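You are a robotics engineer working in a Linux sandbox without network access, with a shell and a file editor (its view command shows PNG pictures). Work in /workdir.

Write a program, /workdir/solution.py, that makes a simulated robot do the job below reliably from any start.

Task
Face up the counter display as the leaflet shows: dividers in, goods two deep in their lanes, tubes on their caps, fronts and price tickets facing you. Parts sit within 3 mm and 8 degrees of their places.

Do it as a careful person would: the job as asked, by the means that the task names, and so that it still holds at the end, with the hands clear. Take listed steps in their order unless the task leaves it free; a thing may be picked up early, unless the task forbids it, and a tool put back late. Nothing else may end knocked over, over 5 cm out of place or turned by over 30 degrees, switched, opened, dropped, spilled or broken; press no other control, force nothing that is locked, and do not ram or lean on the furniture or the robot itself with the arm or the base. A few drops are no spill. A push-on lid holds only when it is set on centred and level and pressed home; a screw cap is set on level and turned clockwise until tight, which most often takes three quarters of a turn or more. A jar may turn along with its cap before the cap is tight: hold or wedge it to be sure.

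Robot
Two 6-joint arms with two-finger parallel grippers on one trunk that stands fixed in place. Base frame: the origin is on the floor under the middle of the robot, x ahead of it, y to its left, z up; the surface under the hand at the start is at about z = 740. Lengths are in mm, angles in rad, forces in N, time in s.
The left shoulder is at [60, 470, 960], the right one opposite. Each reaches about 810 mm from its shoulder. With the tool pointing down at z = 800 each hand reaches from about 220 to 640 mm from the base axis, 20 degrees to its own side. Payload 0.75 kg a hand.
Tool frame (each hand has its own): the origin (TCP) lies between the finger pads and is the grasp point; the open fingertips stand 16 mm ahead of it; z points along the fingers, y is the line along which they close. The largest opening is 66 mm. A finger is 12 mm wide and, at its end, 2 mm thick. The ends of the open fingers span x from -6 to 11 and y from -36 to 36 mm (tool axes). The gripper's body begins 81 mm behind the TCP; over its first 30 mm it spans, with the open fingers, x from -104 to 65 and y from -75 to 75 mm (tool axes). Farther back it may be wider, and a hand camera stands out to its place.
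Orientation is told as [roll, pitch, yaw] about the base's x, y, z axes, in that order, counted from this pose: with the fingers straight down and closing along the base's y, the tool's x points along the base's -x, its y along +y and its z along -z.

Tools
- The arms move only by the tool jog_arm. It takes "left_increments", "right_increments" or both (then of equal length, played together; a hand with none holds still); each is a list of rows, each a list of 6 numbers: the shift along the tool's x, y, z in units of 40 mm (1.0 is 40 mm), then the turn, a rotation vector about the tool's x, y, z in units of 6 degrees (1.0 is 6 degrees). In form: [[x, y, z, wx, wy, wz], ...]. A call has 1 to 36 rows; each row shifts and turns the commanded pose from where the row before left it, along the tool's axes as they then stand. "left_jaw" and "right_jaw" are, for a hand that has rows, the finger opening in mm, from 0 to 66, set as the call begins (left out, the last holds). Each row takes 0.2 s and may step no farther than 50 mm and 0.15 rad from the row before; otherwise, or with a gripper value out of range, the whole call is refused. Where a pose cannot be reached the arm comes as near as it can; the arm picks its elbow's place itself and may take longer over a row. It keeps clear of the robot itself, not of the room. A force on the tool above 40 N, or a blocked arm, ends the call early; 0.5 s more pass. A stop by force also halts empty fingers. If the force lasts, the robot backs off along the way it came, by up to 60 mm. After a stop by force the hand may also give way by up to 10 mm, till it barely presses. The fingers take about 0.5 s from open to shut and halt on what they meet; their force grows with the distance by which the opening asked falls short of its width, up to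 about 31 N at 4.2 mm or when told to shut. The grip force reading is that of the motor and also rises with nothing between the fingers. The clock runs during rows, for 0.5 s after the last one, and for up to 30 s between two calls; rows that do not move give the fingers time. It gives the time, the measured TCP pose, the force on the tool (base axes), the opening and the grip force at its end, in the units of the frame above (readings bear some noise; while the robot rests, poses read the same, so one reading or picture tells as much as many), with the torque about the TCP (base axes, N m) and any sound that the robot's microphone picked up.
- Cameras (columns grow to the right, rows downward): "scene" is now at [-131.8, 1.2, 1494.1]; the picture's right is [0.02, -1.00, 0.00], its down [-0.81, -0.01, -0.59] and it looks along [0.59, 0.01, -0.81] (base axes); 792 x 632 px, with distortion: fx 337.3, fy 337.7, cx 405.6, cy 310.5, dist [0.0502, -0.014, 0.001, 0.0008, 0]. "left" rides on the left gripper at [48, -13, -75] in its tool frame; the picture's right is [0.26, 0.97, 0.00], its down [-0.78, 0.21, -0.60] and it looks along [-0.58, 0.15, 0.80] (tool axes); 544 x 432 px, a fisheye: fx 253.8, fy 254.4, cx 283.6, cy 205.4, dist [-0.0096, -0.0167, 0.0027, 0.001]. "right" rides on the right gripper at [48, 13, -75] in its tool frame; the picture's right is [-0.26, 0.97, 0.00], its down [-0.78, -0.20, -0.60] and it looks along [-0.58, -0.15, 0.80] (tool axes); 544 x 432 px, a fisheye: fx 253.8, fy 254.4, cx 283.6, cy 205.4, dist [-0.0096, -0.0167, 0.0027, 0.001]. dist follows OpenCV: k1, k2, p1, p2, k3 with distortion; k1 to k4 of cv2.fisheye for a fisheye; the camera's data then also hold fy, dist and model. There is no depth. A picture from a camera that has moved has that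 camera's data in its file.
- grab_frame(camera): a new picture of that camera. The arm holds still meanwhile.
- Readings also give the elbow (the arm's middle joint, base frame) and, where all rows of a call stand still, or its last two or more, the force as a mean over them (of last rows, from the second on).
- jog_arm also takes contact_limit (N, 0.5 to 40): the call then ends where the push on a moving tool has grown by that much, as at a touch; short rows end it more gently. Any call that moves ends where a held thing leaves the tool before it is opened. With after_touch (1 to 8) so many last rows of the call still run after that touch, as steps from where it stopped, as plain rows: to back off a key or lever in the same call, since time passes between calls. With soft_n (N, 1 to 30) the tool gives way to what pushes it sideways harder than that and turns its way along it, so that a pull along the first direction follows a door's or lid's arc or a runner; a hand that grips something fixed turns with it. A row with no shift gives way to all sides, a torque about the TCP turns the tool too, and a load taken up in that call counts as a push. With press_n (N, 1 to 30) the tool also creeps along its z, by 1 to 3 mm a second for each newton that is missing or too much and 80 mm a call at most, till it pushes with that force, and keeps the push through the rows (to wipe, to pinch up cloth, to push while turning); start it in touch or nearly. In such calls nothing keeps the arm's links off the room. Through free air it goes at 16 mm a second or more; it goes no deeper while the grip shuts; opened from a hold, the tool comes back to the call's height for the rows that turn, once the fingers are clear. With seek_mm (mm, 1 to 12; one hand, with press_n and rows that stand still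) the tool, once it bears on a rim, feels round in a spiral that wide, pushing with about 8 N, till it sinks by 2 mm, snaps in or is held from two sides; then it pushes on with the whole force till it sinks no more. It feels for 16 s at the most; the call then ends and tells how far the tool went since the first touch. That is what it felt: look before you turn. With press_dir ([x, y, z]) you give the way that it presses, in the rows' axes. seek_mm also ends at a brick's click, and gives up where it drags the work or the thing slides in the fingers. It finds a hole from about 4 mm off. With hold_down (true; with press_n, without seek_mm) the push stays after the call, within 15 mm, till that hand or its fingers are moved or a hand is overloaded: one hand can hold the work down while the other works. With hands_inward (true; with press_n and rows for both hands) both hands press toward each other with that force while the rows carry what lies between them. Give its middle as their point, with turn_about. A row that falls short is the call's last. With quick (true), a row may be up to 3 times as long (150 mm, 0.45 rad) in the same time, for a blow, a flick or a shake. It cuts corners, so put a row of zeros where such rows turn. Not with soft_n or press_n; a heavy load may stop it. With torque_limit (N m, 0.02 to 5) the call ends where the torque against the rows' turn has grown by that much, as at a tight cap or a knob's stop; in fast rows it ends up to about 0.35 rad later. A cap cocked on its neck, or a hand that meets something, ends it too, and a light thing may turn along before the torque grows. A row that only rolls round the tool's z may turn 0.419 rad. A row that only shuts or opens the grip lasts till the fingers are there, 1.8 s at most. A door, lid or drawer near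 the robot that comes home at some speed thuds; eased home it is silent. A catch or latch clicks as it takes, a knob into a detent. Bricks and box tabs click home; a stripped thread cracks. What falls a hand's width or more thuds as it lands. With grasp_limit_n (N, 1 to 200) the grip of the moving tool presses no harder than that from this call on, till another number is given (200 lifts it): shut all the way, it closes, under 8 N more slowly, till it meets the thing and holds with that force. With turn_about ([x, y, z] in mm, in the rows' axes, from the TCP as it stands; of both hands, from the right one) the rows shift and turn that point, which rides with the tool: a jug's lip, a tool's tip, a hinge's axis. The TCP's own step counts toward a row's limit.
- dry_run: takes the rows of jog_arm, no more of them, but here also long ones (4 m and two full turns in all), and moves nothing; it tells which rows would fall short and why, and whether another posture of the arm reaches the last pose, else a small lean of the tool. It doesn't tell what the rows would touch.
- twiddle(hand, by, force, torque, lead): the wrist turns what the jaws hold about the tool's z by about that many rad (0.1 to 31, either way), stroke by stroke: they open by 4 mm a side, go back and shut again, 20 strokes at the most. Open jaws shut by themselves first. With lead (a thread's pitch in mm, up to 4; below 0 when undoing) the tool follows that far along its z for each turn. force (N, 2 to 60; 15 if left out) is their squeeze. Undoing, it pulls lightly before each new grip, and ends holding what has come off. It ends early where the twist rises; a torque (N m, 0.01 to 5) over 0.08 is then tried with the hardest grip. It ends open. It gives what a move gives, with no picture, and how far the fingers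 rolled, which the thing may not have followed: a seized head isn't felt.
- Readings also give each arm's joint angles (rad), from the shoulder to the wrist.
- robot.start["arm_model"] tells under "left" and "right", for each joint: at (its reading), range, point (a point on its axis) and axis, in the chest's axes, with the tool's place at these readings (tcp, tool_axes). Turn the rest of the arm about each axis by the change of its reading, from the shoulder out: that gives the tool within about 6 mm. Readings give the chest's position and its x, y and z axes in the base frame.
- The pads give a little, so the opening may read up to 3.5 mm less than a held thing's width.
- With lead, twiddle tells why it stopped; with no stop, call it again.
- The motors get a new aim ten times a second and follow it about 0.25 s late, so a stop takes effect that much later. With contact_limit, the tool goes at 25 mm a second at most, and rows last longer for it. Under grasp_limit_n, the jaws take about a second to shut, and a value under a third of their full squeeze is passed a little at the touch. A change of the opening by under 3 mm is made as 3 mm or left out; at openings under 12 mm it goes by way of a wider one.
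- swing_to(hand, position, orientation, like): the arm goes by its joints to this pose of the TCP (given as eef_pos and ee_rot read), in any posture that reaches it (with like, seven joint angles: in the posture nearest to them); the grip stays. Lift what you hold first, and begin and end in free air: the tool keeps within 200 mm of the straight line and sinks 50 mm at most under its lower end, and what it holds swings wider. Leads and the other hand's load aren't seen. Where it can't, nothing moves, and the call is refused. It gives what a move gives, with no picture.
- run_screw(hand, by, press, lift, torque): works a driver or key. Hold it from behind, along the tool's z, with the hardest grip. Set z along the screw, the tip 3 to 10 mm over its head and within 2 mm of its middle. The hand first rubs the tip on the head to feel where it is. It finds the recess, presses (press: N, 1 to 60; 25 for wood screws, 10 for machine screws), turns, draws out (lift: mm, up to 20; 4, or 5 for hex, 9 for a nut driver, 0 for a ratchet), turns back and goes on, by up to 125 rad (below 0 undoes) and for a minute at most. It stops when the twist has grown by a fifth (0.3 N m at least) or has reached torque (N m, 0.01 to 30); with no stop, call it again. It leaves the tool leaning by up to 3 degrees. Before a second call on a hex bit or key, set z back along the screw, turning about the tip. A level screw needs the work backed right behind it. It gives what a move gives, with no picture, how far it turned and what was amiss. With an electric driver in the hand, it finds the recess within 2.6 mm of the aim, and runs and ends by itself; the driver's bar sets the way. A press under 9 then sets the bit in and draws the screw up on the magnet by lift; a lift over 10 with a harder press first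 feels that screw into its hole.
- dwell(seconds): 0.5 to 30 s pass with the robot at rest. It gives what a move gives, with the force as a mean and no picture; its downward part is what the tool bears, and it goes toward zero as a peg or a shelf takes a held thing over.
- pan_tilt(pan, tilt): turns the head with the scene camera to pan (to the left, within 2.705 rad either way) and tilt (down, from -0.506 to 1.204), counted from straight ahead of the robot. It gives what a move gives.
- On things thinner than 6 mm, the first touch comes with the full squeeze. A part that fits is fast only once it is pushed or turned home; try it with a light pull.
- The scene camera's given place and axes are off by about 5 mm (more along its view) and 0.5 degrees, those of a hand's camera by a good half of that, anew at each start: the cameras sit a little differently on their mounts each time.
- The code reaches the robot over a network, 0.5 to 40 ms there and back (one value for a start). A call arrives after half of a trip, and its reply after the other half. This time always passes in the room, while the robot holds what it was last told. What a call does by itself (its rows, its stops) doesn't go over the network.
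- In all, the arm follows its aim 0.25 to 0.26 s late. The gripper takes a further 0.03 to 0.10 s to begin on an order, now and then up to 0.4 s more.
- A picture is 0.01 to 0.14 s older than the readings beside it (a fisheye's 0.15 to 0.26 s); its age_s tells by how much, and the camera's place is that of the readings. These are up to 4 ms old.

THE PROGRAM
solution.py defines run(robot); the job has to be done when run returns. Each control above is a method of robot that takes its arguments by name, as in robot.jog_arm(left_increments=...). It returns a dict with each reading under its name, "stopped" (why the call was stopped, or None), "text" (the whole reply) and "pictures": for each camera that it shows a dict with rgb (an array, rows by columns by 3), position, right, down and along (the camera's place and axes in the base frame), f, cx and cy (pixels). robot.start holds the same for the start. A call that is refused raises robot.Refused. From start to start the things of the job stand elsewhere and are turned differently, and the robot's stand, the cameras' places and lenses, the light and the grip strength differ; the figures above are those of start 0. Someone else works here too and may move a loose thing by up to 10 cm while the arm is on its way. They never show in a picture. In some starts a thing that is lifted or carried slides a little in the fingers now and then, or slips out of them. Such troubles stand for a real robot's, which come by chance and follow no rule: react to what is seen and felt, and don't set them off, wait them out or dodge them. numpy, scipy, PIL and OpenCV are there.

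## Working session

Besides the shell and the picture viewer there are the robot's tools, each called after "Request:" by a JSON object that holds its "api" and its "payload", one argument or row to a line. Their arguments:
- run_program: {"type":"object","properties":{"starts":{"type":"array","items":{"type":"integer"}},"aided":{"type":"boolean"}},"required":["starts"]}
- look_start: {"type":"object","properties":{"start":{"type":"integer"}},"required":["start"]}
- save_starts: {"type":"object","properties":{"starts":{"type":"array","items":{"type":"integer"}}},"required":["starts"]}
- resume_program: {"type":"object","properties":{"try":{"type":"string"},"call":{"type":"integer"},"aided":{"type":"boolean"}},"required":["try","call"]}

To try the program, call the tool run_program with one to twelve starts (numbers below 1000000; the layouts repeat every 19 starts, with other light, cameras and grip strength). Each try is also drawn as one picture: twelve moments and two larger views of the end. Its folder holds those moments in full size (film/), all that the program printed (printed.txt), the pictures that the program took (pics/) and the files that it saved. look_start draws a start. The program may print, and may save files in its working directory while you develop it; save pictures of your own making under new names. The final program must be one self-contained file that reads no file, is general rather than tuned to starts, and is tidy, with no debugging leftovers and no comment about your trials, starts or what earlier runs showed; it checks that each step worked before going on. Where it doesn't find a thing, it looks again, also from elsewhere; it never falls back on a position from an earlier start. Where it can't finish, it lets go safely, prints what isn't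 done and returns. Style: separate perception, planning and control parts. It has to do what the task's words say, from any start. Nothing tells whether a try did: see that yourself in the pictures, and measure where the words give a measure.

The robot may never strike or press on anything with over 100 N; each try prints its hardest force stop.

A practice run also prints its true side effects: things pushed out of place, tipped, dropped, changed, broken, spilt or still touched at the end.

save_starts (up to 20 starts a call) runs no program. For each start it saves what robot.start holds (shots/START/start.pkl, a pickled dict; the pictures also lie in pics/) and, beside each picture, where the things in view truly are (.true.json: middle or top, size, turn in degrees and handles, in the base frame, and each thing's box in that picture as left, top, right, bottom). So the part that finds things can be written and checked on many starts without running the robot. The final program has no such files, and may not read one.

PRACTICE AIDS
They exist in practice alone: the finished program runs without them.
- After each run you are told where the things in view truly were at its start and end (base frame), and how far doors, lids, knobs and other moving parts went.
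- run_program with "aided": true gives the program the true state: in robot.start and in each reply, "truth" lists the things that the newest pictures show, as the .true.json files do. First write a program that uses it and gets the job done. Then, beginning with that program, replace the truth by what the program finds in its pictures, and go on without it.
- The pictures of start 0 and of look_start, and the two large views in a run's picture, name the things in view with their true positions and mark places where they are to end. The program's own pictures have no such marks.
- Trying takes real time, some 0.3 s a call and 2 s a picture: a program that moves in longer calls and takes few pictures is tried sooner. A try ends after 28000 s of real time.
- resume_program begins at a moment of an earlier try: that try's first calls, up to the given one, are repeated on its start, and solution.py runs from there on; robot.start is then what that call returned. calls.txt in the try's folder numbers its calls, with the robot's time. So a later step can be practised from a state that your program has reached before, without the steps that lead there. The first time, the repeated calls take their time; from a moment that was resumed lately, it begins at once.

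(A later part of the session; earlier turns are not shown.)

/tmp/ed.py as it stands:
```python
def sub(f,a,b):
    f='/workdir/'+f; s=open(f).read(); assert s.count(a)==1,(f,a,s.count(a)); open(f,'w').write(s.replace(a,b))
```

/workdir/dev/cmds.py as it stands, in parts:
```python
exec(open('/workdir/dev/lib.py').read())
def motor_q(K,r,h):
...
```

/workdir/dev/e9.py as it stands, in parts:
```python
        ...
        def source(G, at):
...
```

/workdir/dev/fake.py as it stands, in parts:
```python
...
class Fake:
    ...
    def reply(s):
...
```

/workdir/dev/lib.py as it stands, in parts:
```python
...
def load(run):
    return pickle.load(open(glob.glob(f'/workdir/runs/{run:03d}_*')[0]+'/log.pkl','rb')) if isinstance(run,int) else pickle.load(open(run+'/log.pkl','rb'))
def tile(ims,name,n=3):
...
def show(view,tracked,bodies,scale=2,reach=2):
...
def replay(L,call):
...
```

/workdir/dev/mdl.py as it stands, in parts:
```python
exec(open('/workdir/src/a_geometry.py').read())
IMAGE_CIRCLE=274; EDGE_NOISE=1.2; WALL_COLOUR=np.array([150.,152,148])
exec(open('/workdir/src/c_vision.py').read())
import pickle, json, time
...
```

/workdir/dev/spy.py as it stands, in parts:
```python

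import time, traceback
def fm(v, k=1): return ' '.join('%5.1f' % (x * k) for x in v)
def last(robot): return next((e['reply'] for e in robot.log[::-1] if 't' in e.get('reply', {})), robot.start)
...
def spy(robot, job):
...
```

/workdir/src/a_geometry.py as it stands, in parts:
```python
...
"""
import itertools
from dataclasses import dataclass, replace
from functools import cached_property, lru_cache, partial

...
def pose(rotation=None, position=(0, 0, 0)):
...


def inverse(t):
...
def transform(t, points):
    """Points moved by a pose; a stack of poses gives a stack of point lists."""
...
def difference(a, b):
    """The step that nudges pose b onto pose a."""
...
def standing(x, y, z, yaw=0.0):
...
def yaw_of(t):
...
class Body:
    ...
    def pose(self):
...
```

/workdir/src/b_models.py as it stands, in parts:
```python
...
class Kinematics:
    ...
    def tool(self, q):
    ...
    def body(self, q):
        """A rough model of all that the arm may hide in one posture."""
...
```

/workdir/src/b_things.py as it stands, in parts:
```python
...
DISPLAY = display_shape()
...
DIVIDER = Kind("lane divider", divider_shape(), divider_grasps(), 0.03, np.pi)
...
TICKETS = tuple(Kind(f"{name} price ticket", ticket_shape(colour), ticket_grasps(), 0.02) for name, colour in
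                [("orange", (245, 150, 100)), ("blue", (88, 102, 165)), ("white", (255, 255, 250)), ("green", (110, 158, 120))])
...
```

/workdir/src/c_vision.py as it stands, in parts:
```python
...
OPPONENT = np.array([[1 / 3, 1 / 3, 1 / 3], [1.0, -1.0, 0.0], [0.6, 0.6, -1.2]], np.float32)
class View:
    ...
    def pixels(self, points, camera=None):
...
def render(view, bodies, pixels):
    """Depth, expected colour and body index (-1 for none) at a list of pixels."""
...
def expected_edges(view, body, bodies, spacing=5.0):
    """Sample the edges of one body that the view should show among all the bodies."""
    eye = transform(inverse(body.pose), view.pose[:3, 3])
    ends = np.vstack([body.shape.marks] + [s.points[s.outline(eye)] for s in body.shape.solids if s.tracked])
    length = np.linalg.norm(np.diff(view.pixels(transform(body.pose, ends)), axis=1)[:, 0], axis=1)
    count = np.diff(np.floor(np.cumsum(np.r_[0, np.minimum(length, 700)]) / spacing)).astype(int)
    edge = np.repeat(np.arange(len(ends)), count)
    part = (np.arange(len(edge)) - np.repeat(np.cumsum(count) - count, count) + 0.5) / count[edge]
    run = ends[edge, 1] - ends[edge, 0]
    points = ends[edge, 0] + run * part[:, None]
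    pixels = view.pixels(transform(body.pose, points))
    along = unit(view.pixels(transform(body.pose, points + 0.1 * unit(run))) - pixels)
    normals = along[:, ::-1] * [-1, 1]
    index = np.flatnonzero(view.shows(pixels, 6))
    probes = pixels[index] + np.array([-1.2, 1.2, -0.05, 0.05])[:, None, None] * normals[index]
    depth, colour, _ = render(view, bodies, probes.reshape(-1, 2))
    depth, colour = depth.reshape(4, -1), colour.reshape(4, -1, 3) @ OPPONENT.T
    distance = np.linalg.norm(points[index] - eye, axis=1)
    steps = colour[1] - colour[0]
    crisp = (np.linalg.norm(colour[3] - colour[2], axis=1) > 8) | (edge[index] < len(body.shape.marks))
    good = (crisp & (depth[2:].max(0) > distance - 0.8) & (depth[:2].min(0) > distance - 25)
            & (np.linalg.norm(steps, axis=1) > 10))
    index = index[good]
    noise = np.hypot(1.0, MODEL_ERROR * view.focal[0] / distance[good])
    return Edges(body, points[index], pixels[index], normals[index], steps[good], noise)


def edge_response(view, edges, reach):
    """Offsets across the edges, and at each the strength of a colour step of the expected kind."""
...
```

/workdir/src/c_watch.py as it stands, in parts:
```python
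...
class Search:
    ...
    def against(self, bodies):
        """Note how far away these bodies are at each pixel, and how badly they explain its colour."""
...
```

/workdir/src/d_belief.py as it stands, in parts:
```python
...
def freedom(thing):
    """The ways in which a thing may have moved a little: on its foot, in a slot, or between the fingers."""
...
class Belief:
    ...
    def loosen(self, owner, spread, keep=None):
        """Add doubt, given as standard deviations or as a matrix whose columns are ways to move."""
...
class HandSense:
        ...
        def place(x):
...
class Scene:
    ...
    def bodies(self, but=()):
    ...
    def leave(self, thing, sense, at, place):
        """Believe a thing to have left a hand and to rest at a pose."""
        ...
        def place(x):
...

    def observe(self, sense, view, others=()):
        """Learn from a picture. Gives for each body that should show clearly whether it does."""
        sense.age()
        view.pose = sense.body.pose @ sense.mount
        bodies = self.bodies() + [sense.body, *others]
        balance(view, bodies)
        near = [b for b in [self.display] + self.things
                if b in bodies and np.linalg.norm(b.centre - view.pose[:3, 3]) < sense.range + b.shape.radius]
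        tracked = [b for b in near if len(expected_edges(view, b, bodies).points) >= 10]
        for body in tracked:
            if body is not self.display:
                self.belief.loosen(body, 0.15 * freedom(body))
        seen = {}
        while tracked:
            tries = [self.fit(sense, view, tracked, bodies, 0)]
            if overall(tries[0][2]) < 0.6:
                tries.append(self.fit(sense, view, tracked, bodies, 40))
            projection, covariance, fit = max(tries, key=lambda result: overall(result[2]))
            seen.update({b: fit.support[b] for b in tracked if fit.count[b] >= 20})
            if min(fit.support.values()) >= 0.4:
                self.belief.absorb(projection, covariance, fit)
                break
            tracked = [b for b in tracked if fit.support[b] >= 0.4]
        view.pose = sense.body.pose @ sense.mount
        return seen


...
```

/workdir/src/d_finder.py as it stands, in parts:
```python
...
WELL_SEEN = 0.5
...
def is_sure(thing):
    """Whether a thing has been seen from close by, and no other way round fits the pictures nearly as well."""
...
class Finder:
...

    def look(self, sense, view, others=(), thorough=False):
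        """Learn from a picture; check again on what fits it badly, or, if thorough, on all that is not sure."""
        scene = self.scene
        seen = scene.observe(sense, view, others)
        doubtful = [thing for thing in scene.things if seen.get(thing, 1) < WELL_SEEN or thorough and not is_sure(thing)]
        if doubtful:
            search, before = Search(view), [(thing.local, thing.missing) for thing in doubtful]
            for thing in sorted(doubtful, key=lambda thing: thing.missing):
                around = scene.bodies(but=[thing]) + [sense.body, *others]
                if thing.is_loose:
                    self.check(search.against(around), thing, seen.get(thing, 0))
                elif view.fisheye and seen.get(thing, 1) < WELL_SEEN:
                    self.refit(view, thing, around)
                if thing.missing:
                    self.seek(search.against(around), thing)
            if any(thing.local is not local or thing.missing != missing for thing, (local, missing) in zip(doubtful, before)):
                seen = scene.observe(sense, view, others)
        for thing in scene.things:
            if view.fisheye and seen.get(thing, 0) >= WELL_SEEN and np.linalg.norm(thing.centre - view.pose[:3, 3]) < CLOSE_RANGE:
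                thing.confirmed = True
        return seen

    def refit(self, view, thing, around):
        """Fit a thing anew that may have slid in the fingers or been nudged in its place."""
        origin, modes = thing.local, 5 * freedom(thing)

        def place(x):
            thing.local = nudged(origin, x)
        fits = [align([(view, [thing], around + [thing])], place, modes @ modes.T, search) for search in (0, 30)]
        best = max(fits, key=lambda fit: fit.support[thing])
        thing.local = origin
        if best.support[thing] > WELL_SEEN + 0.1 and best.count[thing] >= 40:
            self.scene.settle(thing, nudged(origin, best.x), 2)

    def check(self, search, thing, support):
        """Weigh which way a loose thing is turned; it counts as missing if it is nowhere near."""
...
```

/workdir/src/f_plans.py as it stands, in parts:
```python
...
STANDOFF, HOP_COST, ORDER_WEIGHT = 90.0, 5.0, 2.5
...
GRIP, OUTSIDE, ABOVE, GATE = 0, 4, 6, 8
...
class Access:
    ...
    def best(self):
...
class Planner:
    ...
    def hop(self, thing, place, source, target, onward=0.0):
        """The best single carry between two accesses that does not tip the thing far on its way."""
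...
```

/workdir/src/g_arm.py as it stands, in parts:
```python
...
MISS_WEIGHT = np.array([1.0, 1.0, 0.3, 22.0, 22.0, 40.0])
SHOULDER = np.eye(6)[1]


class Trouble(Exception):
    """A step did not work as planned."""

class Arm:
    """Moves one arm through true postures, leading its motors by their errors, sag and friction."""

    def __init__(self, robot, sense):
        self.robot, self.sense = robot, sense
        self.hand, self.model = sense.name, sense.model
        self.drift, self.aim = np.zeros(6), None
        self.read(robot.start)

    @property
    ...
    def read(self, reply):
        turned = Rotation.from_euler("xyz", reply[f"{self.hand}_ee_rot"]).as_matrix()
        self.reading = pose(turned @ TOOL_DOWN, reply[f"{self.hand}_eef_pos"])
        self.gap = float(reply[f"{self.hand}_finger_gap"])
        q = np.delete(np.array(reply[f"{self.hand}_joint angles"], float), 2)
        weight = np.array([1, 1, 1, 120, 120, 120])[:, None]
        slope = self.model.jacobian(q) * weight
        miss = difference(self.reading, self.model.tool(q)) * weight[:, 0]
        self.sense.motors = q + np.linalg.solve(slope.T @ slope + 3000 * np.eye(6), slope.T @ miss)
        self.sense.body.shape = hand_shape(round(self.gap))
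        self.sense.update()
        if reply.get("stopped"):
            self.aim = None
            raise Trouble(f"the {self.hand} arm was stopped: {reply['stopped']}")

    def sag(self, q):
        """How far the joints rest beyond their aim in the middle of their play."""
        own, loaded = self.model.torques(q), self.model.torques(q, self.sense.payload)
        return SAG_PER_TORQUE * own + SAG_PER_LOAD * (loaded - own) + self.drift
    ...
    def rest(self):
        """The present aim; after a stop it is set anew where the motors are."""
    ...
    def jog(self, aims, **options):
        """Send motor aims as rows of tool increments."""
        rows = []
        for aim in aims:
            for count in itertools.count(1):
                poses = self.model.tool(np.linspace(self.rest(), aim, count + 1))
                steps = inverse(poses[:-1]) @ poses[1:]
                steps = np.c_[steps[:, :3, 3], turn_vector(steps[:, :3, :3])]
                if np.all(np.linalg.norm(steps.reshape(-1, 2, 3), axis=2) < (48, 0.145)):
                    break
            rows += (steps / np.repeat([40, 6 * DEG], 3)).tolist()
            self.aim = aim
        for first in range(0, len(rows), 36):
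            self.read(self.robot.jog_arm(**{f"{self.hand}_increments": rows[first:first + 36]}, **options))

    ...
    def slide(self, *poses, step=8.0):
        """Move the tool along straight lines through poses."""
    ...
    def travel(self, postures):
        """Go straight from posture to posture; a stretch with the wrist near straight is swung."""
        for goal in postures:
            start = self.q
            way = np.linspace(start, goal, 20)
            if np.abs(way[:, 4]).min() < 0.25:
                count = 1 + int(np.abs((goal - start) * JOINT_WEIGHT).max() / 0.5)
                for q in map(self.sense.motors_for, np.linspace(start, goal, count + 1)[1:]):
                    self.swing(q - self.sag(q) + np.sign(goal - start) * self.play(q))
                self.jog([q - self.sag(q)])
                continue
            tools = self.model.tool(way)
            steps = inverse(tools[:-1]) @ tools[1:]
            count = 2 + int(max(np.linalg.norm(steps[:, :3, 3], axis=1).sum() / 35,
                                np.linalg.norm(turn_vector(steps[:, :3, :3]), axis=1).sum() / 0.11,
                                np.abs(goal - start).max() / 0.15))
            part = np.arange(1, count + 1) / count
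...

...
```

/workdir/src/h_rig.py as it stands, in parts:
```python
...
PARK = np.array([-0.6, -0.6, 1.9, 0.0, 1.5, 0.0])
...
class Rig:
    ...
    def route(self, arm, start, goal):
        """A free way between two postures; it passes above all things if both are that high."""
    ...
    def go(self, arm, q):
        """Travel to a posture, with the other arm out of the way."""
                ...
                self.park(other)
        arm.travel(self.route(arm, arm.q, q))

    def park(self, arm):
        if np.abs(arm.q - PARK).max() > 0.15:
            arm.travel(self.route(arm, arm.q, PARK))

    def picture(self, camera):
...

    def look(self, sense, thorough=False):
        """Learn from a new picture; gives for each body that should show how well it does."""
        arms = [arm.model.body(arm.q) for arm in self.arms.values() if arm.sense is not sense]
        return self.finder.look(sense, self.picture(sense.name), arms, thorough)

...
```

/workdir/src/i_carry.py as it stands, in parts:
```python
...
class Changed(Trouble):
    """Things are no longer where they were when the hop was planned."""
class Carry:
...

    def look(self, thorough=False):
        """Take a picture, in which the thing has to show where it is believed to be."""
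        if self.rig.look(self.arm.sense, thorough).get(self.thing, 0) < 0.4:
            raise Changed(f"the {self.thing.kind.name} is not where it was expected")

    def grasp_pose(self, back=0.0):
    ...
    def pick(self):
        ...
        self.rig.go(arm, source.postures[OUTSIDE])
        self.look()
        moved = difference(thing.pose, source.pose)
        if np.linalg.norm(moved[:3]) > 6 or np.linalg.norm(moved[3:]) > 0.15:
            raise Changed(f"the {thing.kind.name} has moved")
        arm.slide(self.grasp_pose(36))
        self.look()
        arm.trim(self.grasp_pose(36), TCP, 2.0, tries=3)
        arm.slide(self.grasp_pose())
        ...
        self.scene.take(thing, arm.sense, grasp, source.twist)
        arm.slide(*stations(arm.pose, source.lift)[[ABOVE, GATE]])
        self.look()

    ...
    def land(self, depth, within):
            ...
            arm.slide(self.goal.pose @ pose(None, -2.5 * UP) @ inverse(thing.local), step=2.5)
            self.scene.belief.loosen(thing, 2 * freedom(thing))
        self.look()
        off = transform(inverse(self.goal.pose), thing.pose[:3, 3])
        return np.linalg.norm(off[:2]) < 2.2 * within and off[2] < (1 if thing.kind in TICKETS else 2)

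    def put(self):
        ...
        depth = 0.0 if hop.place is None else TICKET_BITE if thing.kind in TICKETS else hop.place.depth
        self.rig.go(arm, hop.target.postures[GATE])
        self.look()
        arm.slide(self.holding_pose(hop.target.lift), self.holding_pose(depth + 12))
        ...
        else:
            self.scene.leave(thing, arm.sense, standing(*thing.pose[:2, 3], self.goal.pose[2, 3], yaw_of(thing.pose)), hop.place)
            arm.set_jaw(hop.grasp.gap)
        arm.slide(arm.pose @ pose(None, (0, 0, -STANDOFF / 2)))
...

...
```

```bash
cd /workdir && cat > /tmp/p.py <<'E'
exec(open('/workdir/dev/ed.py').read())
sub('src/g_arm.py','''        rows = []
        for aim in aims:
''','''        rows = []
        for aim in off_straight(self.rest(), aims):
''')
sub('src/g_arm.py','''class Arm:
''','''class FellShort(Trouble):
    """An arm came to rest before the end of its rows, without having met anything."""


def off_straight(last, aims):
    """The aims, changed so that the wrist keeps off its straight posture or steps across it in one row."""
    def bent(aim, angle):
        return np.r_[aim[:4], np.copysign(max(abs(angle), LEAST_BEND), angle), aim[5]]

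    for aim in aims:
        if aim[4] * last[4] < 0:
            middle = last + (aim - last) * last[4] / (last[4] - aim[4])
            yield from (bent(middle, np.copysign(0, end[4])) for end in (last, aim))
        last = bent(aim, aim[4])
        yield last


class Arm:
''')
sub('src/g_arm.py','''SHOULDER = np.eye(6)[1]
''','''SHOULDER = np.eye(6)[1]
LEAST_BEND = 0.068
''')
sub('src/g_arm.py','''            raise Trouble(f"the {self.hand} arm was stopped: {reply['stopped']}")
''','''            raise Trouble(f"the {self.hand} arm was stopped: {reply['stopped']}")
        if "out of reach" in reply["text"]:
            self.aim = None
            raise FellShort(f"the {self.hand} arm did not get there")
''')
s=open('/workdir/src/g_arm.py').read()
a=s.index('        """Go straight from posture to posture;'); b=s.index('            tools = self.model.tool(way)')
s=s[:a]+'''        """Go straight from posture to posture."""
        for goal in postures:
            start = self.q
'''+s[b:].replace('tools = self.model.tool(way)','tools = self.model.tool(np.linspace(start, goal, 20))',1)
open('/workdir/src/g_arm.py','w').write(s)
sub('src/h_rig.py','''        arm.travel(self.route(arm, arm.q, q))

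    def park(self, arm):
        if np.abs(arm.q - PARK).max() > 0.15:
            arm.travel(self.route(arm, arm.q, PARK))
''','''        self.travel(arm, q)

    def park(self, arm):
        if np.abs(arm.q - PARK).max() > 0.15:
            self.travel(arm, PARK)

    def travel(self, arm, q):
        for _ in range(3):
            with suppress(FellShort):
                return arm.travel(self.route(arm, arm.q, q))
        raise Trouble(f"the {arm.hand} arm does not get there")
''')
sub('src/a_geometry.py','import itertools\n','import itertools\nfrom contextlib import suppress\n')
sub('src/c_vision.py','''    probes = pixels[index] + np.array([-1.2, 1.2, -0.05, 0.05])[:, None, None] * normals[index]
    depth, colour, _ = render(view, bodies, probes.reshape(-1, 2))
    depth, colour = depth.reshape(4, -1), colour.reshape(4, -1, 3) @ OPPONENT.T
    distance = np.linalg.norm(points[index] - eye, axis=1)
    steps = colour[1] - colour[0]
    crisp = (np.linalg.norm(colour[3] - colour[2], axis=1) > 8) | (edge[index] < len(body.shape.marks))
    good = (crisp & (depth[2:].max(0) > distance - 0.8) & (depth[:2].min(0) > distance - 25)
            & (np.linalg.norm(steps, axis=1) > 10))
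''','''    distance = np.linalg.norm(points[index] - eye, axis=1)
    beside = np.clip(3 * view.focal[0] / distance, 2, 7)
    offsets = np.array(np.broadcast_arrays(-1.2, 1.2, -0.05, 0.05, -beside, beside))
    depth, colour, owner = render(view, bodies, (pixels[index] + offsets[..., None] * normals[index]).reshape(-1, 2))
    depth, colour, own = depth.reshape(6, -1), colour.reshape(6, -1, 3) @ OPPONENT.T, owner.reshape(6, -1) == bodies.index(body)
    steps = colour[1] - colour[0]
    crisp = (np.linalg.norm(colour[3] - colour[2], axis=1) > 8) | (edge[index] < len(body.shape.marks))
    rivalled = (np.linalg.norm(colour[4:] - colour[:2], axis=2) > 18) & ~(own[4:] & own[:2])
    good = (crisp & ~rivalled.any(0) & (depth[2:4].max(0) > distance - 0.8) & (depth[:2].min(0) > distance - 25)
            & (np.linalg.norm(steps, axis=1) > 10))
''')
sub('src/c_vision.py','''    """Sample the edges of one body that the view should show among all the bodies."""''','''    """Sample the edges of one body that the view should show, but none with another body's edge close beside it."""''')
sub('dev/spy.py','''import time, traceback
''','''import time, traceback, builtins
SPY = open('spy.txt', 'w')
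def print(*a, loud=False):
    builtins.print(*a, file=SPY, flush=True)
    if loud or not str(a[0]).startswith(('  ', 'HOP')): builtins.print(*a)
''')
E
python /tmp/p.py; cat >> dev/lib.py <<'E'
def rerun(run,verbose=True):
    """edge supports of the recorded beliefs"""
E
sed -i '$ d' dev/lib.py; sed -i '$ d' dev/lib.py; cd dev; cat > /tmp/p.py <<'E'
exec(open('/workdir/dev/lib.py').read())
ims=[]
for run,cs in (('015_start0',(50,53,55)),('015_start2',(41,59)),('015_start3',(33,))):
    L=load('/workdir/runs/'+run)
    for c in cs:
        v,B,al=replay(L,c); d=min([b for b in B if b.shape is DIVIDER.shape],key=lambda b:np.linalg.norm(b.centre-v.pose[:3,3]))
        ims.append(show(v,B,al,1))
tile(ims,'a.png',3)
E
python /tmp/p.py
```

```text
(no output)
```

View /workdir/v/a.png

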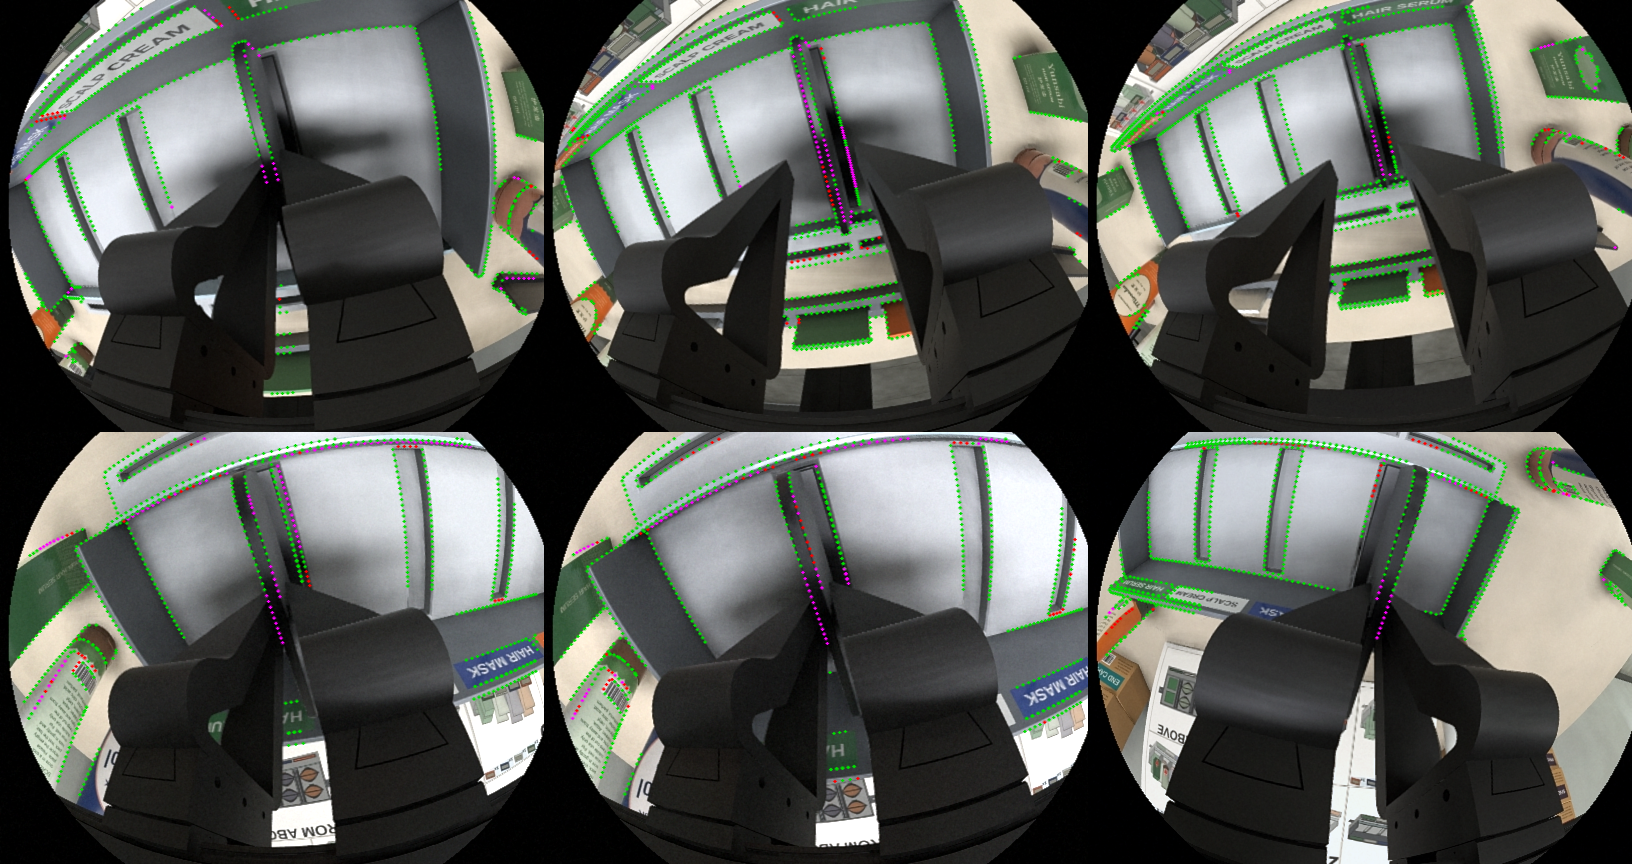

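```bash
cd /workdir && cat > /tmp/p.py <<'E'
exec(open('/workdir/dev/ed.py').read())
sub('src/d_belief.py','''        tracked = [b for b in near if len(expected_edges(view, b, bodies).points) >= 10]
''','''        tracked = [b for b in near if not self.is_lost_in_groove(b, view) and len(expected_edges(view, b, bodies).points) >= 10]
''')
sub('src/d_belief.py','''    def observe(self, sense, view, others=()):''','''    def is_lost_in_groove(self, body, view):
        """Whether a body is a divider seen edge-on so low over the deck that it cannot be told from a groove."""
        return (body.shape is DIVIDER.shape and abs(transform(inverse(body.pose), view.pose[:3, 3])[1]) < 60
                and DISPLAY.hull.distance(transform(inverse(self.display.pose), body.pose[:3, 3])) < 30
                and body.pose[2, 3] > self.table.pose[2, 3] + 10)

    def observe(self, sense, view, others=()):''')
sub('src/d_finder.py','''    def look(self, sense, view, others=(), thorough=False):
        """Learn from a picture; check again on what fits it badly, or, if thorough, on all that is not sure."""
        scene = self.scene
        seen = scene.observe(sense, view, others)
        doubtful = [thing for thing in scene.things if seen.get(thing, 1) < WELL_SEEN or thorough and not is_sure(thing)]
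''','''    def look(self, sense, view, others=(), thorough=False, suspects=()):
        """Learn from a picture. Loose things that fit it badly are checked on; if thorough, all that are not sure.

        The suspects may have shifted more than usual.
        """
        scene = self.scene
        seen = scene.observe(sense, view, others)
        doubtful = [thing for thing in scene.things if thing in suspects and thing in seen
                    or thing.is_loose and seen.get(thing, 1) < WELL_SEEN or thorough and not is_sure(thing)]
''')
sub('src/d_finder.py','''                if thing.is_loose:
                    self.check(search.against(around), thing, seen.get(thing, 0))
                elif view.fisheye and seen.get(thing, 1) < WELL_SEEN:
                    self.refit(view, thing, around)
''','''                if thing in suspects and thing in seen:
                    self.refit(view, thing, around, seen[thing])
                elif thing.is_loose:
                    self.check(search.against(around), thing, seen.get(thing, 0))
''')
sub('src/d_finder.py','''    def refit(self, view, thing, around):
        """Fit a thing anew that may have slid in the fingers or been nudged in its place."""''','''    def refit(self, view, thing, around, support):
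        """Fit a thing anew that may have slid in the fingers or in its place; the new fit has to be clearly better."""''')
sub('src/d_finder.py','''        if best.support[thing] > WELL_SEEN + 0.1 and best.count[thing] >= 40:''','''        if best.support[thing] > max(WELL_SEEN, support) + 0.12 and best.count[thing] >= 40:''')
sub('src/h_rig.py','''    def look(self, sense, thorough=False):''','''    def look(self, sense, **options):''')
sub('src/h_rig.py','''arms, thorough)''','''arms, **options)''')
sub('src/i_carry.py','''    def look(self, thorough=False):
        """Take a picture, in which the thing has to show where it is believed to be."""
        if self.rig.look(self.arm.sense, thorough).get(self.thing, 0) < 0.4:
            raise Changed(f"the {self.thing.kind.name} is not where it was expected")
''','''    def look(self, suspicious=False):
        return self.rig.look(self.arm.sense, suspects=[self.thing] * suspicious).get(self.thing)

    def confirm(self):
        """Look whether the thing still stands where the hop begins."""
        support = self.look(not self.thing.is_loose)
        moved = difference(self.thing.pose, self.hop.source.pose)
        if self.thing.missing or np.linalg.norm(moved[:3]) > 6 or np.linalg.norm(moved[3:]) > 0.15:
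            raise Changed(f"the {self.thing.kind.name} has moved")
''')
sub('src/i_carry.py','''        self.look()
        moved = difference(thing.pose, source.pose)
        if np.linalg.norm(moved[:3]) > 6 or np.linalg.norm(moved[3:]) > 0.15:
            raise Changed(f"the {thing.kind.name} has moved")
        arm.slide(self.grasp_pose(36))
        self.look()
''','''        self.confirm()
        arm.slide(self.grasp_pose(36))
        self.confirm()
''')
sub('src/i_carry.py','''[[ABOVE, GATE]])
        self.look()''','''[[ABOVE, GATE]])
        self.look(True)''')
sub('src/i_carry.py','''        self.rig.go(arm, hop.target.postures[GATE])
        self.look()''','''        self.rig.go(arm, hop.target.postures[GATE])
        self.look(True)''')
sub('src/i_carry.py','''            self.scene.belief.loosen(thing, 2 * freedom(thing))
        self.look()
        off = transform(inverse(self.goal.pose), thing.pose[:3, 3])
        return np.linalg.norm(off[:2]) < 2.2 * within and off[2] < (1 if thing.kind in TICKETS else 2)
''','''        self.look()
        off = transform(inverse(self.goal.pose), thing.pose[:3, 3])
        return off[2] < (1 if thing.kind in TICKETS else 2) and (depth or np.linalg.norm(off[:2]) < 2 * within)
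''')
sub('src/i_carry.py','''            self.scene.leave(thing, arm.sense, standing(*thing.pose[:2, 3], self.goal.pose[2, 3], yaw_of(thing.pose)), hop.place)
''','''            rest = self.goal.pose if depth else standing(*thing.pose[:2, 3], self.goal.pose[2, 3], yaw_of(thing.pose))
            self.scene.leave(thing, arm.sense, rest, hop.place)
''')
sub('src/i_carry.py','''        self.look()
        arm.slide(arm.pose @ pose(None, (0, 0, -STANDOFF / 2)))
        self.look()
''','''        self.look(True)
        arm.slide(arm.pose @ pose(None, (0, 0, -STANDOFF / 2)))
        self.look(True)
''')
E
python /tmp/p.py; dev/bx.sh spy.py; python -c "import solution" ; rm -f spy.txt
```

```text
(no output)
```

Request:
{"api": "run_program", "payload": {
  "starts": [0,2,3,4,5],
  "aided": true
}}

```text
start 0: the program ran to its end; ended at 1750 s after 861 calls; force stops 0; side effects: none; picture: runs/017_start0/film.png
truly, at the start (base frame, mm): lane divider middle [340.0, 142.0, 767.0], turned -6.0 degrees; lane divider middle [328.0, -76.0, 767.0], turned 135.0 degrees; lane divider middle [402.0, -354.0, 767.0], turned -23.0 degrees; orange tube middle [466.0, 238.0, 835.0], turned 28.0 degrees; orange tube middle [606.0, -459.0, 835.0], turned -111.0 degrees; orange price ticket middle [408.0, -178.0, 770.0], turned -90.0 degrees; navy tube middle [506.0, -303.0, 840.0], turned -92.0 degrees; navy tube middle [384.0, 434.0, 840.0], turned -134.0 degrees; blue price ticket middle [408.0, -8.0, 770.0], turned -90.0 degrees; white tube middle [346.0, 316.0, 825.0], turned -166.0 degrees; white tube middle [499.0, -456.0, 825.0], turned 97.0 degrees; white price ticket middle [408.0, 77.0, 770.0], turned -90.0 degrees; green serum box middle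 [591.0, -327.0, 807.0], turned -168.0 degrees; green serum box middle [612.0, 288.0, 807.0], turned 22.0 degrees; green price ticket middle [408.0, -93.0, 770.0], turned -90.0 degrees
truly, at the end (base frame, mm): lane divider middle [576.0, 30.0, 787.0], turned -90.0 degrees; lane divider middle [575.0, -130.0, 787.0], turned -90.0 degrees; lane divider middle [575.0, -50.0, 787.0], turned -90.0 degrees; orange tube middle [601.0, 69.0, 865.0], turned -88.0 degrees; orange tube middle [771.0, -482.0, 760.0], turned -91.0 degrees; orange price ticket middle [408.0, -178.0, 770.0], turned -90.0 degrees; navy tube middle [601.0, -10.0, 870.0], turned -89.0 degrees; navy tube middle [384.0, 434.0, 840.0], turned -134.0 degrees; blue price ticket middle [408.0, -8.0, 770.0], turned -90.0 degrees; white tube middle [606.0, -91.0, 855.0], turned -91.0 degrees; white tube middle [541.0, -363.0, 760.0], turned -78.0 degrees; white price ticket middle [408.0, 77.0, 770.0], turned -90.0 degrees; green serum box middle [601.0, -171.0, 837.0], turned -90.0 degrees; green serum box middle [544.0, -170.0, 837.0], turned -90.0 degrees; green price ticket middle [408.0, -93.0, 770.0], turned -90.0 degrees; sealed poster pins carton middle [930.0, -435.0, 875.0], turned -88.0 degrees
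the white tube has moved
the white tube has moved
the white tube has moved
the white tube has moved
the white tube has moved
the white tube has moved
the white tube has moved
the white tube has moved
the white tube has moved
the white tube has moved
the white tube has moved
Not done: the fingers did not close on the orange tube
END calls 861 t 1750 real 1710 cpu 304

start 2: the program ran to its end; ended at 1130 s after 563 calls; force stops 0; side effects: none; picture: runs/017_start2/film.png
truly, at the start (base frame, mm): lane divider middle [436.0, 228.0, 767.0], turned -149.0 degrees; lane divider middle [401.0, -83.0, 767.0], turned -160.0 degrees; lane divider middle [307.0, -414.0, 767.0], turned 69.0 degrees; orange tube middle [488.0, 102.0, 835.0], turned -68.0 degrees; orange tube middle [423.0, -591.0, 835.0], turned 34.0 degrees; orange price ticket middle [358.0, -277.0, 770.0], turned -90.0 degrees; navy tube middle [586.0, -344.0, 840.0], turned -131.0 degrees; navy tube middle [311.0, 129.0, 840.0], turned -23.0 degrees; blue price ticket middle [358.0, -107.0, 770.0], turned -90.0 degrees; white tube middle [413.0, 346.0, 825.0], turned 69.0 degrees; white tube middle [551.0, -432.0, 825.0], turned -8.0 degrees; white price ticket middle [358.0, -22.0, 770.0], turned -90.0 degrees; green serum box middle [465.0, -403.0, 807.0], turned -104.0 degrees; green serum box middle [671.0, 195.0, 807.0], turned -48.0 degrees; green price ticket middle [358.0, -192.0, 770.0], turned -90.0 degrees
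truly, at the end (base frame, mm): lane divider middle [526.0, -70.0, 787.0], turned 90.0 degrees; lane divider middle [526.0, -150.0, 787.0], turned 90.0 degrees; lane divider middle [526.0, -230.0, 787.0], turned 90.0 degrees; orange tube middle [552.0, -35.0, 865.0], turned -88.0 degrees; orange tube middle [495.0, -29.0, 865.0], turned -90.0 degrees; orange price ticket middle [358.0, -277.0, 770.0], turned -90.0 degrees; navy tube middle [550.0, -107.0, 870.0], turned -90.0 degrees; navy tube middle [495.0, -111.0, 870.0], turned -89.0 degrees; blue price ticket middle [440.0, -109.0, 784.0], turned -90.0 degrees; white tube middle [551.0, -191.0, 855.0], turned -90.0 degrees; white tube middle [495.0, -189.0, 855.0], turned -90.0 degrees; white price ticket middle [358.0, -22.0, 770.0], turned -90.0 degrees; green serum box middle [552.0, -269.0, 837.0], turned -90.0 degrees; green serum box middle [495.0, -270.0, 837.0], turned -90.0 degrees; green price ticket middle [358.0, -192.0, 770.0], turned -90.0 degrees; leaflet middle [791.0, -167.0, 873.0], turned -77.0 degrees
Not done: no way is found to go on
END calls 563 t 1130 real 1190 cpu 234

start 3: the program ran to its end; ended at 3195 s after 1296 calls; force stops 0; side effects: none; picture: runs/017_start3/film.png
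truly, at the start (base frame, mm): lane divider middle [300.0, 331.0, 767.0], turned 133.0 degrees; lane divider middle [398.0, 132.0, 767.0], turned 0.0 degrees; lane divider middle [327.0, -159.0, 767.0], turned 15.0 degrees; orange tube middle [289.0, 432.0, 835.0], turned -45.0 degrees; orange tube middle [661.0, -116.0, 835.0], turned 108.0 degrees; orange price ticket middle [358.0, -27.0, 770.0], turned -90.0 degrees; navy tube middle [546.0, -304.0, 840.0], turned 123.0 degrees; navy tube middle [402.0, 321.0, 840.0], turned -87.0 degrees; blue price ticket middle [358.0, 143.0, 770.0], turned -90.0 degrees; white tube middle [637.0, 301.0, 825.0], turned 97.0 degrees; white tube middle [366.0, -420.0, 825.0], turned -25.0 degrees; white price ticket middle [358.0, 228.0, 770.0], turned -90.0 degrees; green serum box middle [426.0, -256.0, 807.0], turned -117.0 degrees; green serum box middle [451.0, 503.0, 807.0], turned -103.0 degrees; green price ticket middle [358.0, 58.0, 770.0], turned -90.0 degrees
truly, at the end (base frame, mm): lane divider middle [525.0, 181.0, 787.0], turned 90.0 degrees; lane divider middle [526.0, 100.0, 787.0], turned -90.0 degrees; lane divider middle [525.0, 21.0, 787.0], turned 90.0 degrees; orange tube middle [289.0, 432.0, 835.0], turned -45.0 degrees; orange tube middle [661.0, -116.0, 835.0], turned 108.0 degrees; orange price ticket middle [358.0, -27.0, 770.0], turned -90.0 degrees; navy tube middle [546.0, -304.0, 840.0], turned 123.0 degrees; navy tube middle [402.0, 321.0, 840.0], turned -87.0 degrees; blue price ticket middle [358.0, 143.0, 770.0], turned -90.0 degrees; white tube middle [637.0, 301.0, 825.0], turned 97.0 degrees; white tube middle [366.0, -420.0, 825.0], turned -25.0 degrees; white price ticket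 middle [358.0, 228.0, 770.0], turned -90.0 degrees; green serum box middle [552.0, -19.0, 837.0], turned -90.0 degrees; green serum box middle [451.0, 503.0, 807.0], turned -103.0 degrees; green price ticket middle [358.0, 58.0, 770.0], turned -90.0 degrees
the white tube has moved
the white tube has moved
the white tube has moved
the white tube has moved
the white tube has moved
the white tube has moved
the white tube has moved
the white tube has moved
the white tube has moved
the white tube has moved
the white tube has moved
the white tube has moved
the white tube has moved
the white tube has moved
the white tube has moved
the white tube has moved
the white tube has moved
the white tube has moved
the white tube has moved
the white tube has moved
the white tube has moved
the white tube has moved
the white tube has moved
the white tube has moved
the white tube has moved
the white tube has moved
the white tube has moved
the white tube has moved
the white tube has moved
the white tube has moved
the white tube has moved
the white tube has moved
the white tube has moved
the white tube has moved
the white tube has moved
the white tube has moved
the white tube has moved
the white tube has moved
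the white tube has moved
the white tube has moved
the white tube has moved
the white tube has moved
the white tube has moved
the white tube has moved
the white tube has moved
the white tube has moved
the white tube has moved
the white tube has moved
the white tube has moved
the white tube has moved
the white tube has moved
the white tube has moved
the white tube has moved
the white tube has moved
the white tube has moved
END calls 1296 t 3195 real 2899 cpu 631

start 4: the program ran to its end; ended at 591 s after 315 calls; force stops 1, the hardest at 48 N; side effects: none; picture: runs/017_start4/film.png
truly, at the start (base frame, mm): lane divider middle [276.0, 94.0, 767.0], turned 12.0 degrees; lane divider middle [403.0, 158.0, 767.0], turned -19.0 degrees; lane divider middle [306.0, -191.0, 767.0], turned -63.0 degrees; orange tube middle [405.0, 484.0, 835.0], turned -67.0 degrees; orange tube middle [473.0, -146.0, 835.0], turned 2.0 degrees; orange price ticket middle [358.0, -28.0, 770.0], turned -90.0 degrees; navy tube middle [593.0, -164.0, 840.0], turned -84.0 degrees; navy tube middle [402.0, 346.0, 840.0], turned 76.0 degrees; blue price ticket middle [358.0, 142.0, 770.0], turned -90.0 degrees; white tube middle [549.0, 372.0, 825.0], turned -27.0 degrees; white tube middle [625.0, 0.0, 825.0], turned 143.0 degrees; white price ticket middle [358.0, 227.0, 770.0], turned -90.0 degrees; green serum box middle [378.0, -295.0, 807.0], turned -90.0 degrees; green serum box middle [390.0, 609.0, 807.0], turned 43.0 degrees; green price ticket middle [358.0, 57.0, 770.0], turned -90.0 degrees
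truly, at the end (base frame, mm): lane divider middle [526.0, 180.0, 787.0], turned -90.0 degrees; lane divider middle [526.0, 100.0, 787.0], turned 90.0 degrees; lane divider middle [525.0, 21.0, 787.0], turned -90.0 degrees; orange tube middle [405.0, 484.0, 835.0], turned -67.0 degrees; orange tube middle [473.0, -146.0, 835.0], turned 2.0 degrees; orange price ticket middle [358.0, -28.0, 770.0], turned -90.0 degrees; navy tube middle [593.0, -164.0, 840.0], turned -84.0 degrees; navy tube middle [402.0, 346.0, 840.0], turned 76.0 degrees; blue price ticket middle [358.0, 142.0, 770.0], turned -90.0 degrees; white tube middle [549.0, 372.0, 825.0], turned -27.0 degrees; white tube middle [550.0, 57.0, 855.0], turned -84.0 degrees; white price ticket middle [358.0, 227.0, 770.0], turned -90.0 degrees; green serum box middle [551.0, -20.0, 837.0], turned -90.0 degrees; green serum box middle [390.0, 609.0, 807.0], turned 43.0 degrees; green price ticket middle [358.0, 57.0, 770.0], turned -90.0 degrees; leaflet middle [804.0, 119.0, 873.0], turned -98.0 degrees
STOPPED 315 jog_arm stopped in row 1 (left hand): the force on the tool passed its limit at 48 N (the readings are from after the stop); the commanded pose is now the measured one
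Not done: the left arm was stopped: stopped in row 1 (left hand): the force on the tool passed its limit at 48 N (the readings are from after the stop); the commanded pose is now the measured one
END calls 315 t 591 real 562 cpu 97

start 5: the program ran to its end; ended at 1472 s after 735 calls; force stops 0; side effects: none; picture: runs/017_start5/film.png
truly, at the start (base frame, mm): lane divider middle [351.0, 35.0, 767.0], turned -171.0 degrees; lane divider middle [344.0, -185.0, 767.0], turned -136.0 degrees; lane divider middle [368.0, -503.0, 767.0], turned 27.0 degrees; orange tube middle [413.0, 144.0, 835.0], turned 36.0 degrees; orange tube middle [687.0, -306.0, 835.0], turned -177.0 degrees; orange price ticket middle [408.0, -278.0, 770.0], turned -90.0 degrees; navy tube middle [643.0, -427.0, 840.0], turned 64.0 degrees; navy tube middle [491.0, 245.0, 840.0], turned 29.0 degrees; blue price ticket middle [408.0, -108.0, 770.0], turned -90.0 degrees; white tube middle [633.0, 128.0, 825.0], turned 42.0 degrees; white tube middle [524.0, -562.0, 825.0], turned 122.0 degrees; white price ticket middle [408.0, -23.0, 770.0], turned -90.0 degrees; green serum box middle [473.0, -438.0, 807.0], turned 119.0 degrees; green serum box middle [506.0, 337.0, 807.0], turned -129.0 degrees; green price ticket middle [408.0, -193.0, 770.0], turned -90.0 degrees
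truly, at the end (base frame, mm): lane divider middle [576.0, -70.0, 787.0], turned 90.0 degrees; lane divider middle [576.0, -230.0, 787.0], turned -90.0 degrees; lane divider middle [575.0, -150.0, 787.0], turned 90.0 degrees; orange tube middle [603.0, -29.0, 865.0], turned -91.0 degrees; orange tube middle [548.0, -30.0, 865.0], turned -92.0 degrees; orange price ticket middle [408.0, -278.0, 770.0], turned -90.0 degrees; navy tube middle [602.0, -109.0, 870.0], turned -90.0 degrees; navy tube middle [546.0, -110.0, 870.0], turned -90.0 degrees; blue price ticket middle [408.0, -108.0, 770.0], turned -90.0 degrees; white tube middle [544.0, -190.0, 855.0], turned -90.0 degrees; white tube middle [603.0, -189.0, 855.0], turned -91.0 degrees; white price ticket middle [408.0, -23.0, 770.0], turned -90.0 degrees; green serum box middle [602.0, -269.0, 837.0], turned -90.0 degrees; green serum box middle [544.0, -271.0, 837.0], turned -90.0 degrees; green price ticket middle [408.0, -193.0, 770.0], turned -90.0 degrees; leaflet middle [841.0, -121.0, 873.0], turned -89.0 degrees
STOPPED 735 jog_arm stopped in row 8 (left hand): the held thing left the tool; the commanded pose is now the measured one
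Not done: the left arm was stopped: stopped in row 8 (left hand): the held thing left the tool; the commanded pose is now the measured one
END calls 735 t 1472 real 1593 cpu 323
```

```bash
cd /workdir; for s in 2 5; do echo "== $s"; grep -E "^HOP|PLACED|DIVERT|^[A-Za-z]" runs/017_start$s/spy.txt | cut -c1-135 | awk '/PLACED/{printf "%s\n",$0; p=0; next}{if(p)printf "\n"; printf "%s",$0; p=1}' | sed 's/  */ /g'; echo; done; du -sh runs/017*
```

```text
== 2
HOP #32 t=80 lane divider [ 309. -418.] -> groove 3 ( 168 -80 180) r h 47 tilt 0 az 0 lift 30 tw 0 lean 0 cost 2.9 PLACED: off 0.0 mm 0.0 deg
HOP #60 t=128 lane divider [402. -86.] -> groove 2 ( 168 0 0) r h 47 tilt 0 az 180 lift 30 tw 0 lean 0 cost 2.7 PLACED: off 0.0 mm 0.0 deg
HOP #85 t=171 lane divider [439. 225.] -> spot ( -68 115 97) l h 47 tilt 20 az 0 lift 30 tw 0 lean 0 cost 9.1
HOP #109 t=220 lane divider [293. -41.] -> groove 1 ( 168 80 0) r h 47 tilt 42 az 0 lift 30 tw 0 lean 0 cost 1.6 PLACED: off 0.0 mm 0.0 deg
HOP #144 t=291 green serum box [ 466. -408.] -> back of lane 4 ( 194 -120 0) r h116 tilt 25 az 0 lift 30 tw 0 lean 0 cost 5.5 PLACED: off 1.0 mm 0.3 deg
HOP #179 t=353 navy tube [ 588. -350.] -> back of lane 2 ( 194 40 0) r h194 tilt 50 az 90 lift 30 tw 0 lean 0 cost 5.7 PLACED: off 1.5 mm 0.2 deg
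HOP #208 t=414 orange tube [492. 98.] -> back of lane 1 ( 194 120 0) l h 92 tilt 68 az 105 lift 56 tw 0 lean 0 cost 5.4 PLACED: off 0.7 mm 2.1 deg
HOP #239 t=475 white tube [415. 343.] -> spot ( -66 193 -47) l h171 tilt 0 az 90 lift 30 tw 0 lean 0 cost 9.0
HOP #263 t=526 white tube [292. 40.] -> back of lane 3 ( 194 -40 0) r h171 tilt 25 az 90 lift 30 tw 0 lean 0 cost 3.3 PLACED: off 1.1 mm 0.3 deg
HOP #290 t=583 navy tube [314. 125.] -> front of lane 2 ( 137 40 0) r h 92 tilt 62 az 15 lift 30 tw 0 lean 0 cost 6.1 PLACED: off 1.5 mm 0.5 deg
HOP #339 t=663 orange tube [ 423. -595.] -> spot ( 48 -310 95) r h191 tilt 0 az 90 lift 30 tw 0 lean 0 cost 10.
HOP #365 t=715 orange tube [ 406. -465.] -> front of lane 1 ( 137 120 0) r h 92 tilt 62 az 165 lift 30 tw 0 lean 0 cost 6.3 PLACED: off 0.9 mm 0.3 deg
HOP #395 t=774 green serum box [674. 190.] -> spot ( 83 274 21) l h116 tilt 74 az 90 lift 30 tw 0 lean 0 cost 8.3
HOP #420 t=830 green serum box [444. 121.] -> front of lane 4 ( 137 -120 0) r h116 tilt 62 az 0 lift 30 tw 0 lean 0 cost 2.9 PLACED: off 0.3 mm 0.3 deg
HOP #449 t=893 white tube [ 552. -436.] -> spot ( 219 -297 -22) r h 92 tilt 56 az 0 lift 30 tw 0 lean 0 cost 7.5
HOP #475 t=946 white tube [ 580. -454.] -> front of lane 3 ( 137 -40 0) r h171 tilt 25 az 90 lift 30 tw 0 lean 0 cost 1.7 PLACED: off 4.1 mm 0.5 deg
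HOP #504 t=1009 white tube [ 492. -194.] -> front of lane 3 ( 137 -40 0) r h171 tilt 25 az 90 lift 30 tw 0 lean 0 cost 1. PLACED: off 1.1 mm 0.2 deg
HOP #532 t=1065 blue price ticket [ 360. -112.] -> slot 2 ( 82 40 0) r h 56 tilt 0 az 90 lift 30 tw 0 lean 18 cost 2 PLACED: off 1.7 mm 0.5 deg
Not done: no way is found to go on
END calls 563 t 1130 real 1190 cpu 234
== 5
HOP #21 t=59 lane divider [ 349. -183.] -> groove 3 ( 168 -80 180) r h 47 tilt 15 az 180 lift 30 tw 0 lean 0 cost 2.8 PLACED: off 0.0 mm 0.0 deg
HOP #49 t=112 lane divider [ 373. -501.] -> groove 2 ( 168 0 180) r h 47 tilt 42 az 180 lift 30 tw 0 lean 0 cost 2.4 PLACED: off 0.0 mm 0.0 deg
HOP #75 t=155 lane divider [356. 38.] -> groove 1 ( 168 80 0) r h 47 tilt 30 az 0 lift 30 tw 0 lean 0 cost 3.8 PLACED: off 0.1 mm 0.0 deg
HOP #101 t=203 green serum box [ 478. -436.] -> back of lane 4 ( 194 -120 0) r h116 tilt 12 az 0 lift 30 tw 0 lean 0 cost 11. PLACED: off 0.9 mm 0.2 deg
HOP #145 t=281 white tube [ 528. -562.] -> spot ( 56 -313 114) r h171 tilt 0 az 90 lift 30 tw 0 lean 0 cost 16.
HOP #167 t=323 white tube [ 470. -462.] -> back of lane 3 ( 194 -40 0) r h 92 tilt 62 az 150 lift 30 tw 0 lean 0 cost 11. PLACED: off 2.7 mm 0.2 deg
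HOP #197 t=382 white tube [ 609. -187.] -> back of lane 3 ( 194 -40 0) r h 92 tilt 68 az 150 lift 30 tw 0 lean 0 cost 2.3 PLACED: off 1.9 mm 0.7 deg
HOP #223 t=436 navy tube [ 647. -425.] -> spot ( 221 -264 74) r h194 tilt 62 az 90 lift 30 tw 0 lean 0 cost 16.
HOP #247 t=490 navy tube [ 632. -415.] -> back of lane 2 ( 194 40 0) r h 92 tilt 68 az 165 lift 30 tw 0 lean 0 cost 10. PLACED: off 1.1 mm 0.5 deg
HOP #276 t=544 orange tube [418. 147.] -> spot ( -15 278 61) l h191 tilt 0 az 90 lift 30 tw 0 lean 0 cost 12.8
HOP #301 t=599 orange tube [399. 132.] -> back of lane 1 ( 194 120 0) l h 92 tilt 56 az 150 lift 30 tw 0 lean 0 cost 7.2 PLACED: off 1.4 mm 0.2 deg
HOP #328 t=648 green serum box [511. 340.] -> spot ( -27 293 95) l h116 tilt 0 az 180 lift 30 tw 0 lean 0 cost 11.4
HOP #353 t=700 green serum box [385. 144.] -> front of lane 4 ( 137 -120 0) r h116 tilt 62 az 0 lift 30 tw 0 lean 0 cost 6.2 PLACED: off 1.8 mm 0.2 deg
HOP #405 t=796 green serum box [ 548. -267.] -> front of lane 4 ( 137 -120 0) r h116 tilt 25 az 0 lift 30 tw 0 lean 0 cost 1.1 PLACED: off 0.3 mm 0.2 deg
HOP #433 t=846 navy tube [496. 249.] -> spot ( -36 308 95) l h 92 tilt 68 az 180 lift 30 tw 0 lean 0 cost 11.3
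HOP #457 t=895 navy tube [376. 160.] -> front of lane 2 ( 137 40 0) r h 92 tilt 62 az 165 lift 30 tw 0 lean 0 cost 6.1 PLACED: off 2.2 mm 0.6 deg
HOP #487 t=960 navy tube [ 552. -108.] -> front of lane 2 ( 137 40 0) r h 92 tilt 62 az 0 lift 30 tw 0 lean 0 cost 0.8 PLACED: off 1.5 mm 0.7 deg
HOP #514 t=1011 white tube [638. 132.] -> spot ( -71 63 33) l h 92 tilt 56 az 60 lift 30 tw 0 lean 0 cost 11.4
HOP #542 t=1077 white tube [340. -86.] -> front of lane 3 ( 137 -40 0) r h171 tilt 25 az 90 lift 30 tw 0 lean 0 cost 4.9 PLACED: off 0.2 mm 0.2 deg
HOP #568 t=1134 orange tube [ 693. -304.] -> spot ( -70 -32 44) r h184 tilt 38 az 90 lift 30 tw 35 lean 0 cost 1
HOP #594 t=1191 orange tube [ 338. -184.] -> front of lane 1 ( 137 120 0) l h184 tilt 74 az 90 lift 30 tw 0 lean 0 cost 4. PLACED: off 3.0 mm 1.2 deg
HOP #624 t=1255 orange tube [550. -30.] -> front of lane 1 ( 137 120 0) l h184 tilt 86 az 90 lift 56 tw 0 lean 0 cost 3.7 PLACED: off 2.6 mm 1.1 deg
HOP #650 t=1316 orange tube [551. -26.] -> front of lane 1 ( 137 120 0) l h184 tilt 86 az 90 lift 56 tw 0 lean 0 cost 3.6 PLACED: off 3.9 mm 1.3 deg
HOP #678 t=1365 orange tube [552. -25.] -> front of lane 1 ( 137 120 0) l h184 tilt 86 az 90 lift 56 tw 0 lean 0 cost 3.7 PLACED: off 3.5 mm 2.0 deg
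HOP #704 t=1411 orange tube [552. -26.] -> front of lane 1 ( 137 120 0) l h184 tilt 86 az 90 lift 56 tw 0 lean 0 cost 3.8 PLACED: off 4.5 mm 1.2 deg
HOP #727 t=1455 orange tube [553. -26.] -> front of lane 1 ( 137 120 0) l h184 tilt 86 az 90 lift 56 tw 0 lean 0 cost 3.8
STOPPED 735 jog_arm stopped in row 8 (left hand): the held thing left the tool; the commanded pose is now the measured one
Not done: the left arm was stopped: stopped in row 8 (left hand): the held thing left the tool; the commanded pose is now the measured 
END calls 735 t 1472 real 1593 cpu 323
296M	runs/017_start0
195M	runs/017_start2
501M	runs/017_start3
99M	runs/017_start4
263M	runs/017_start5
```

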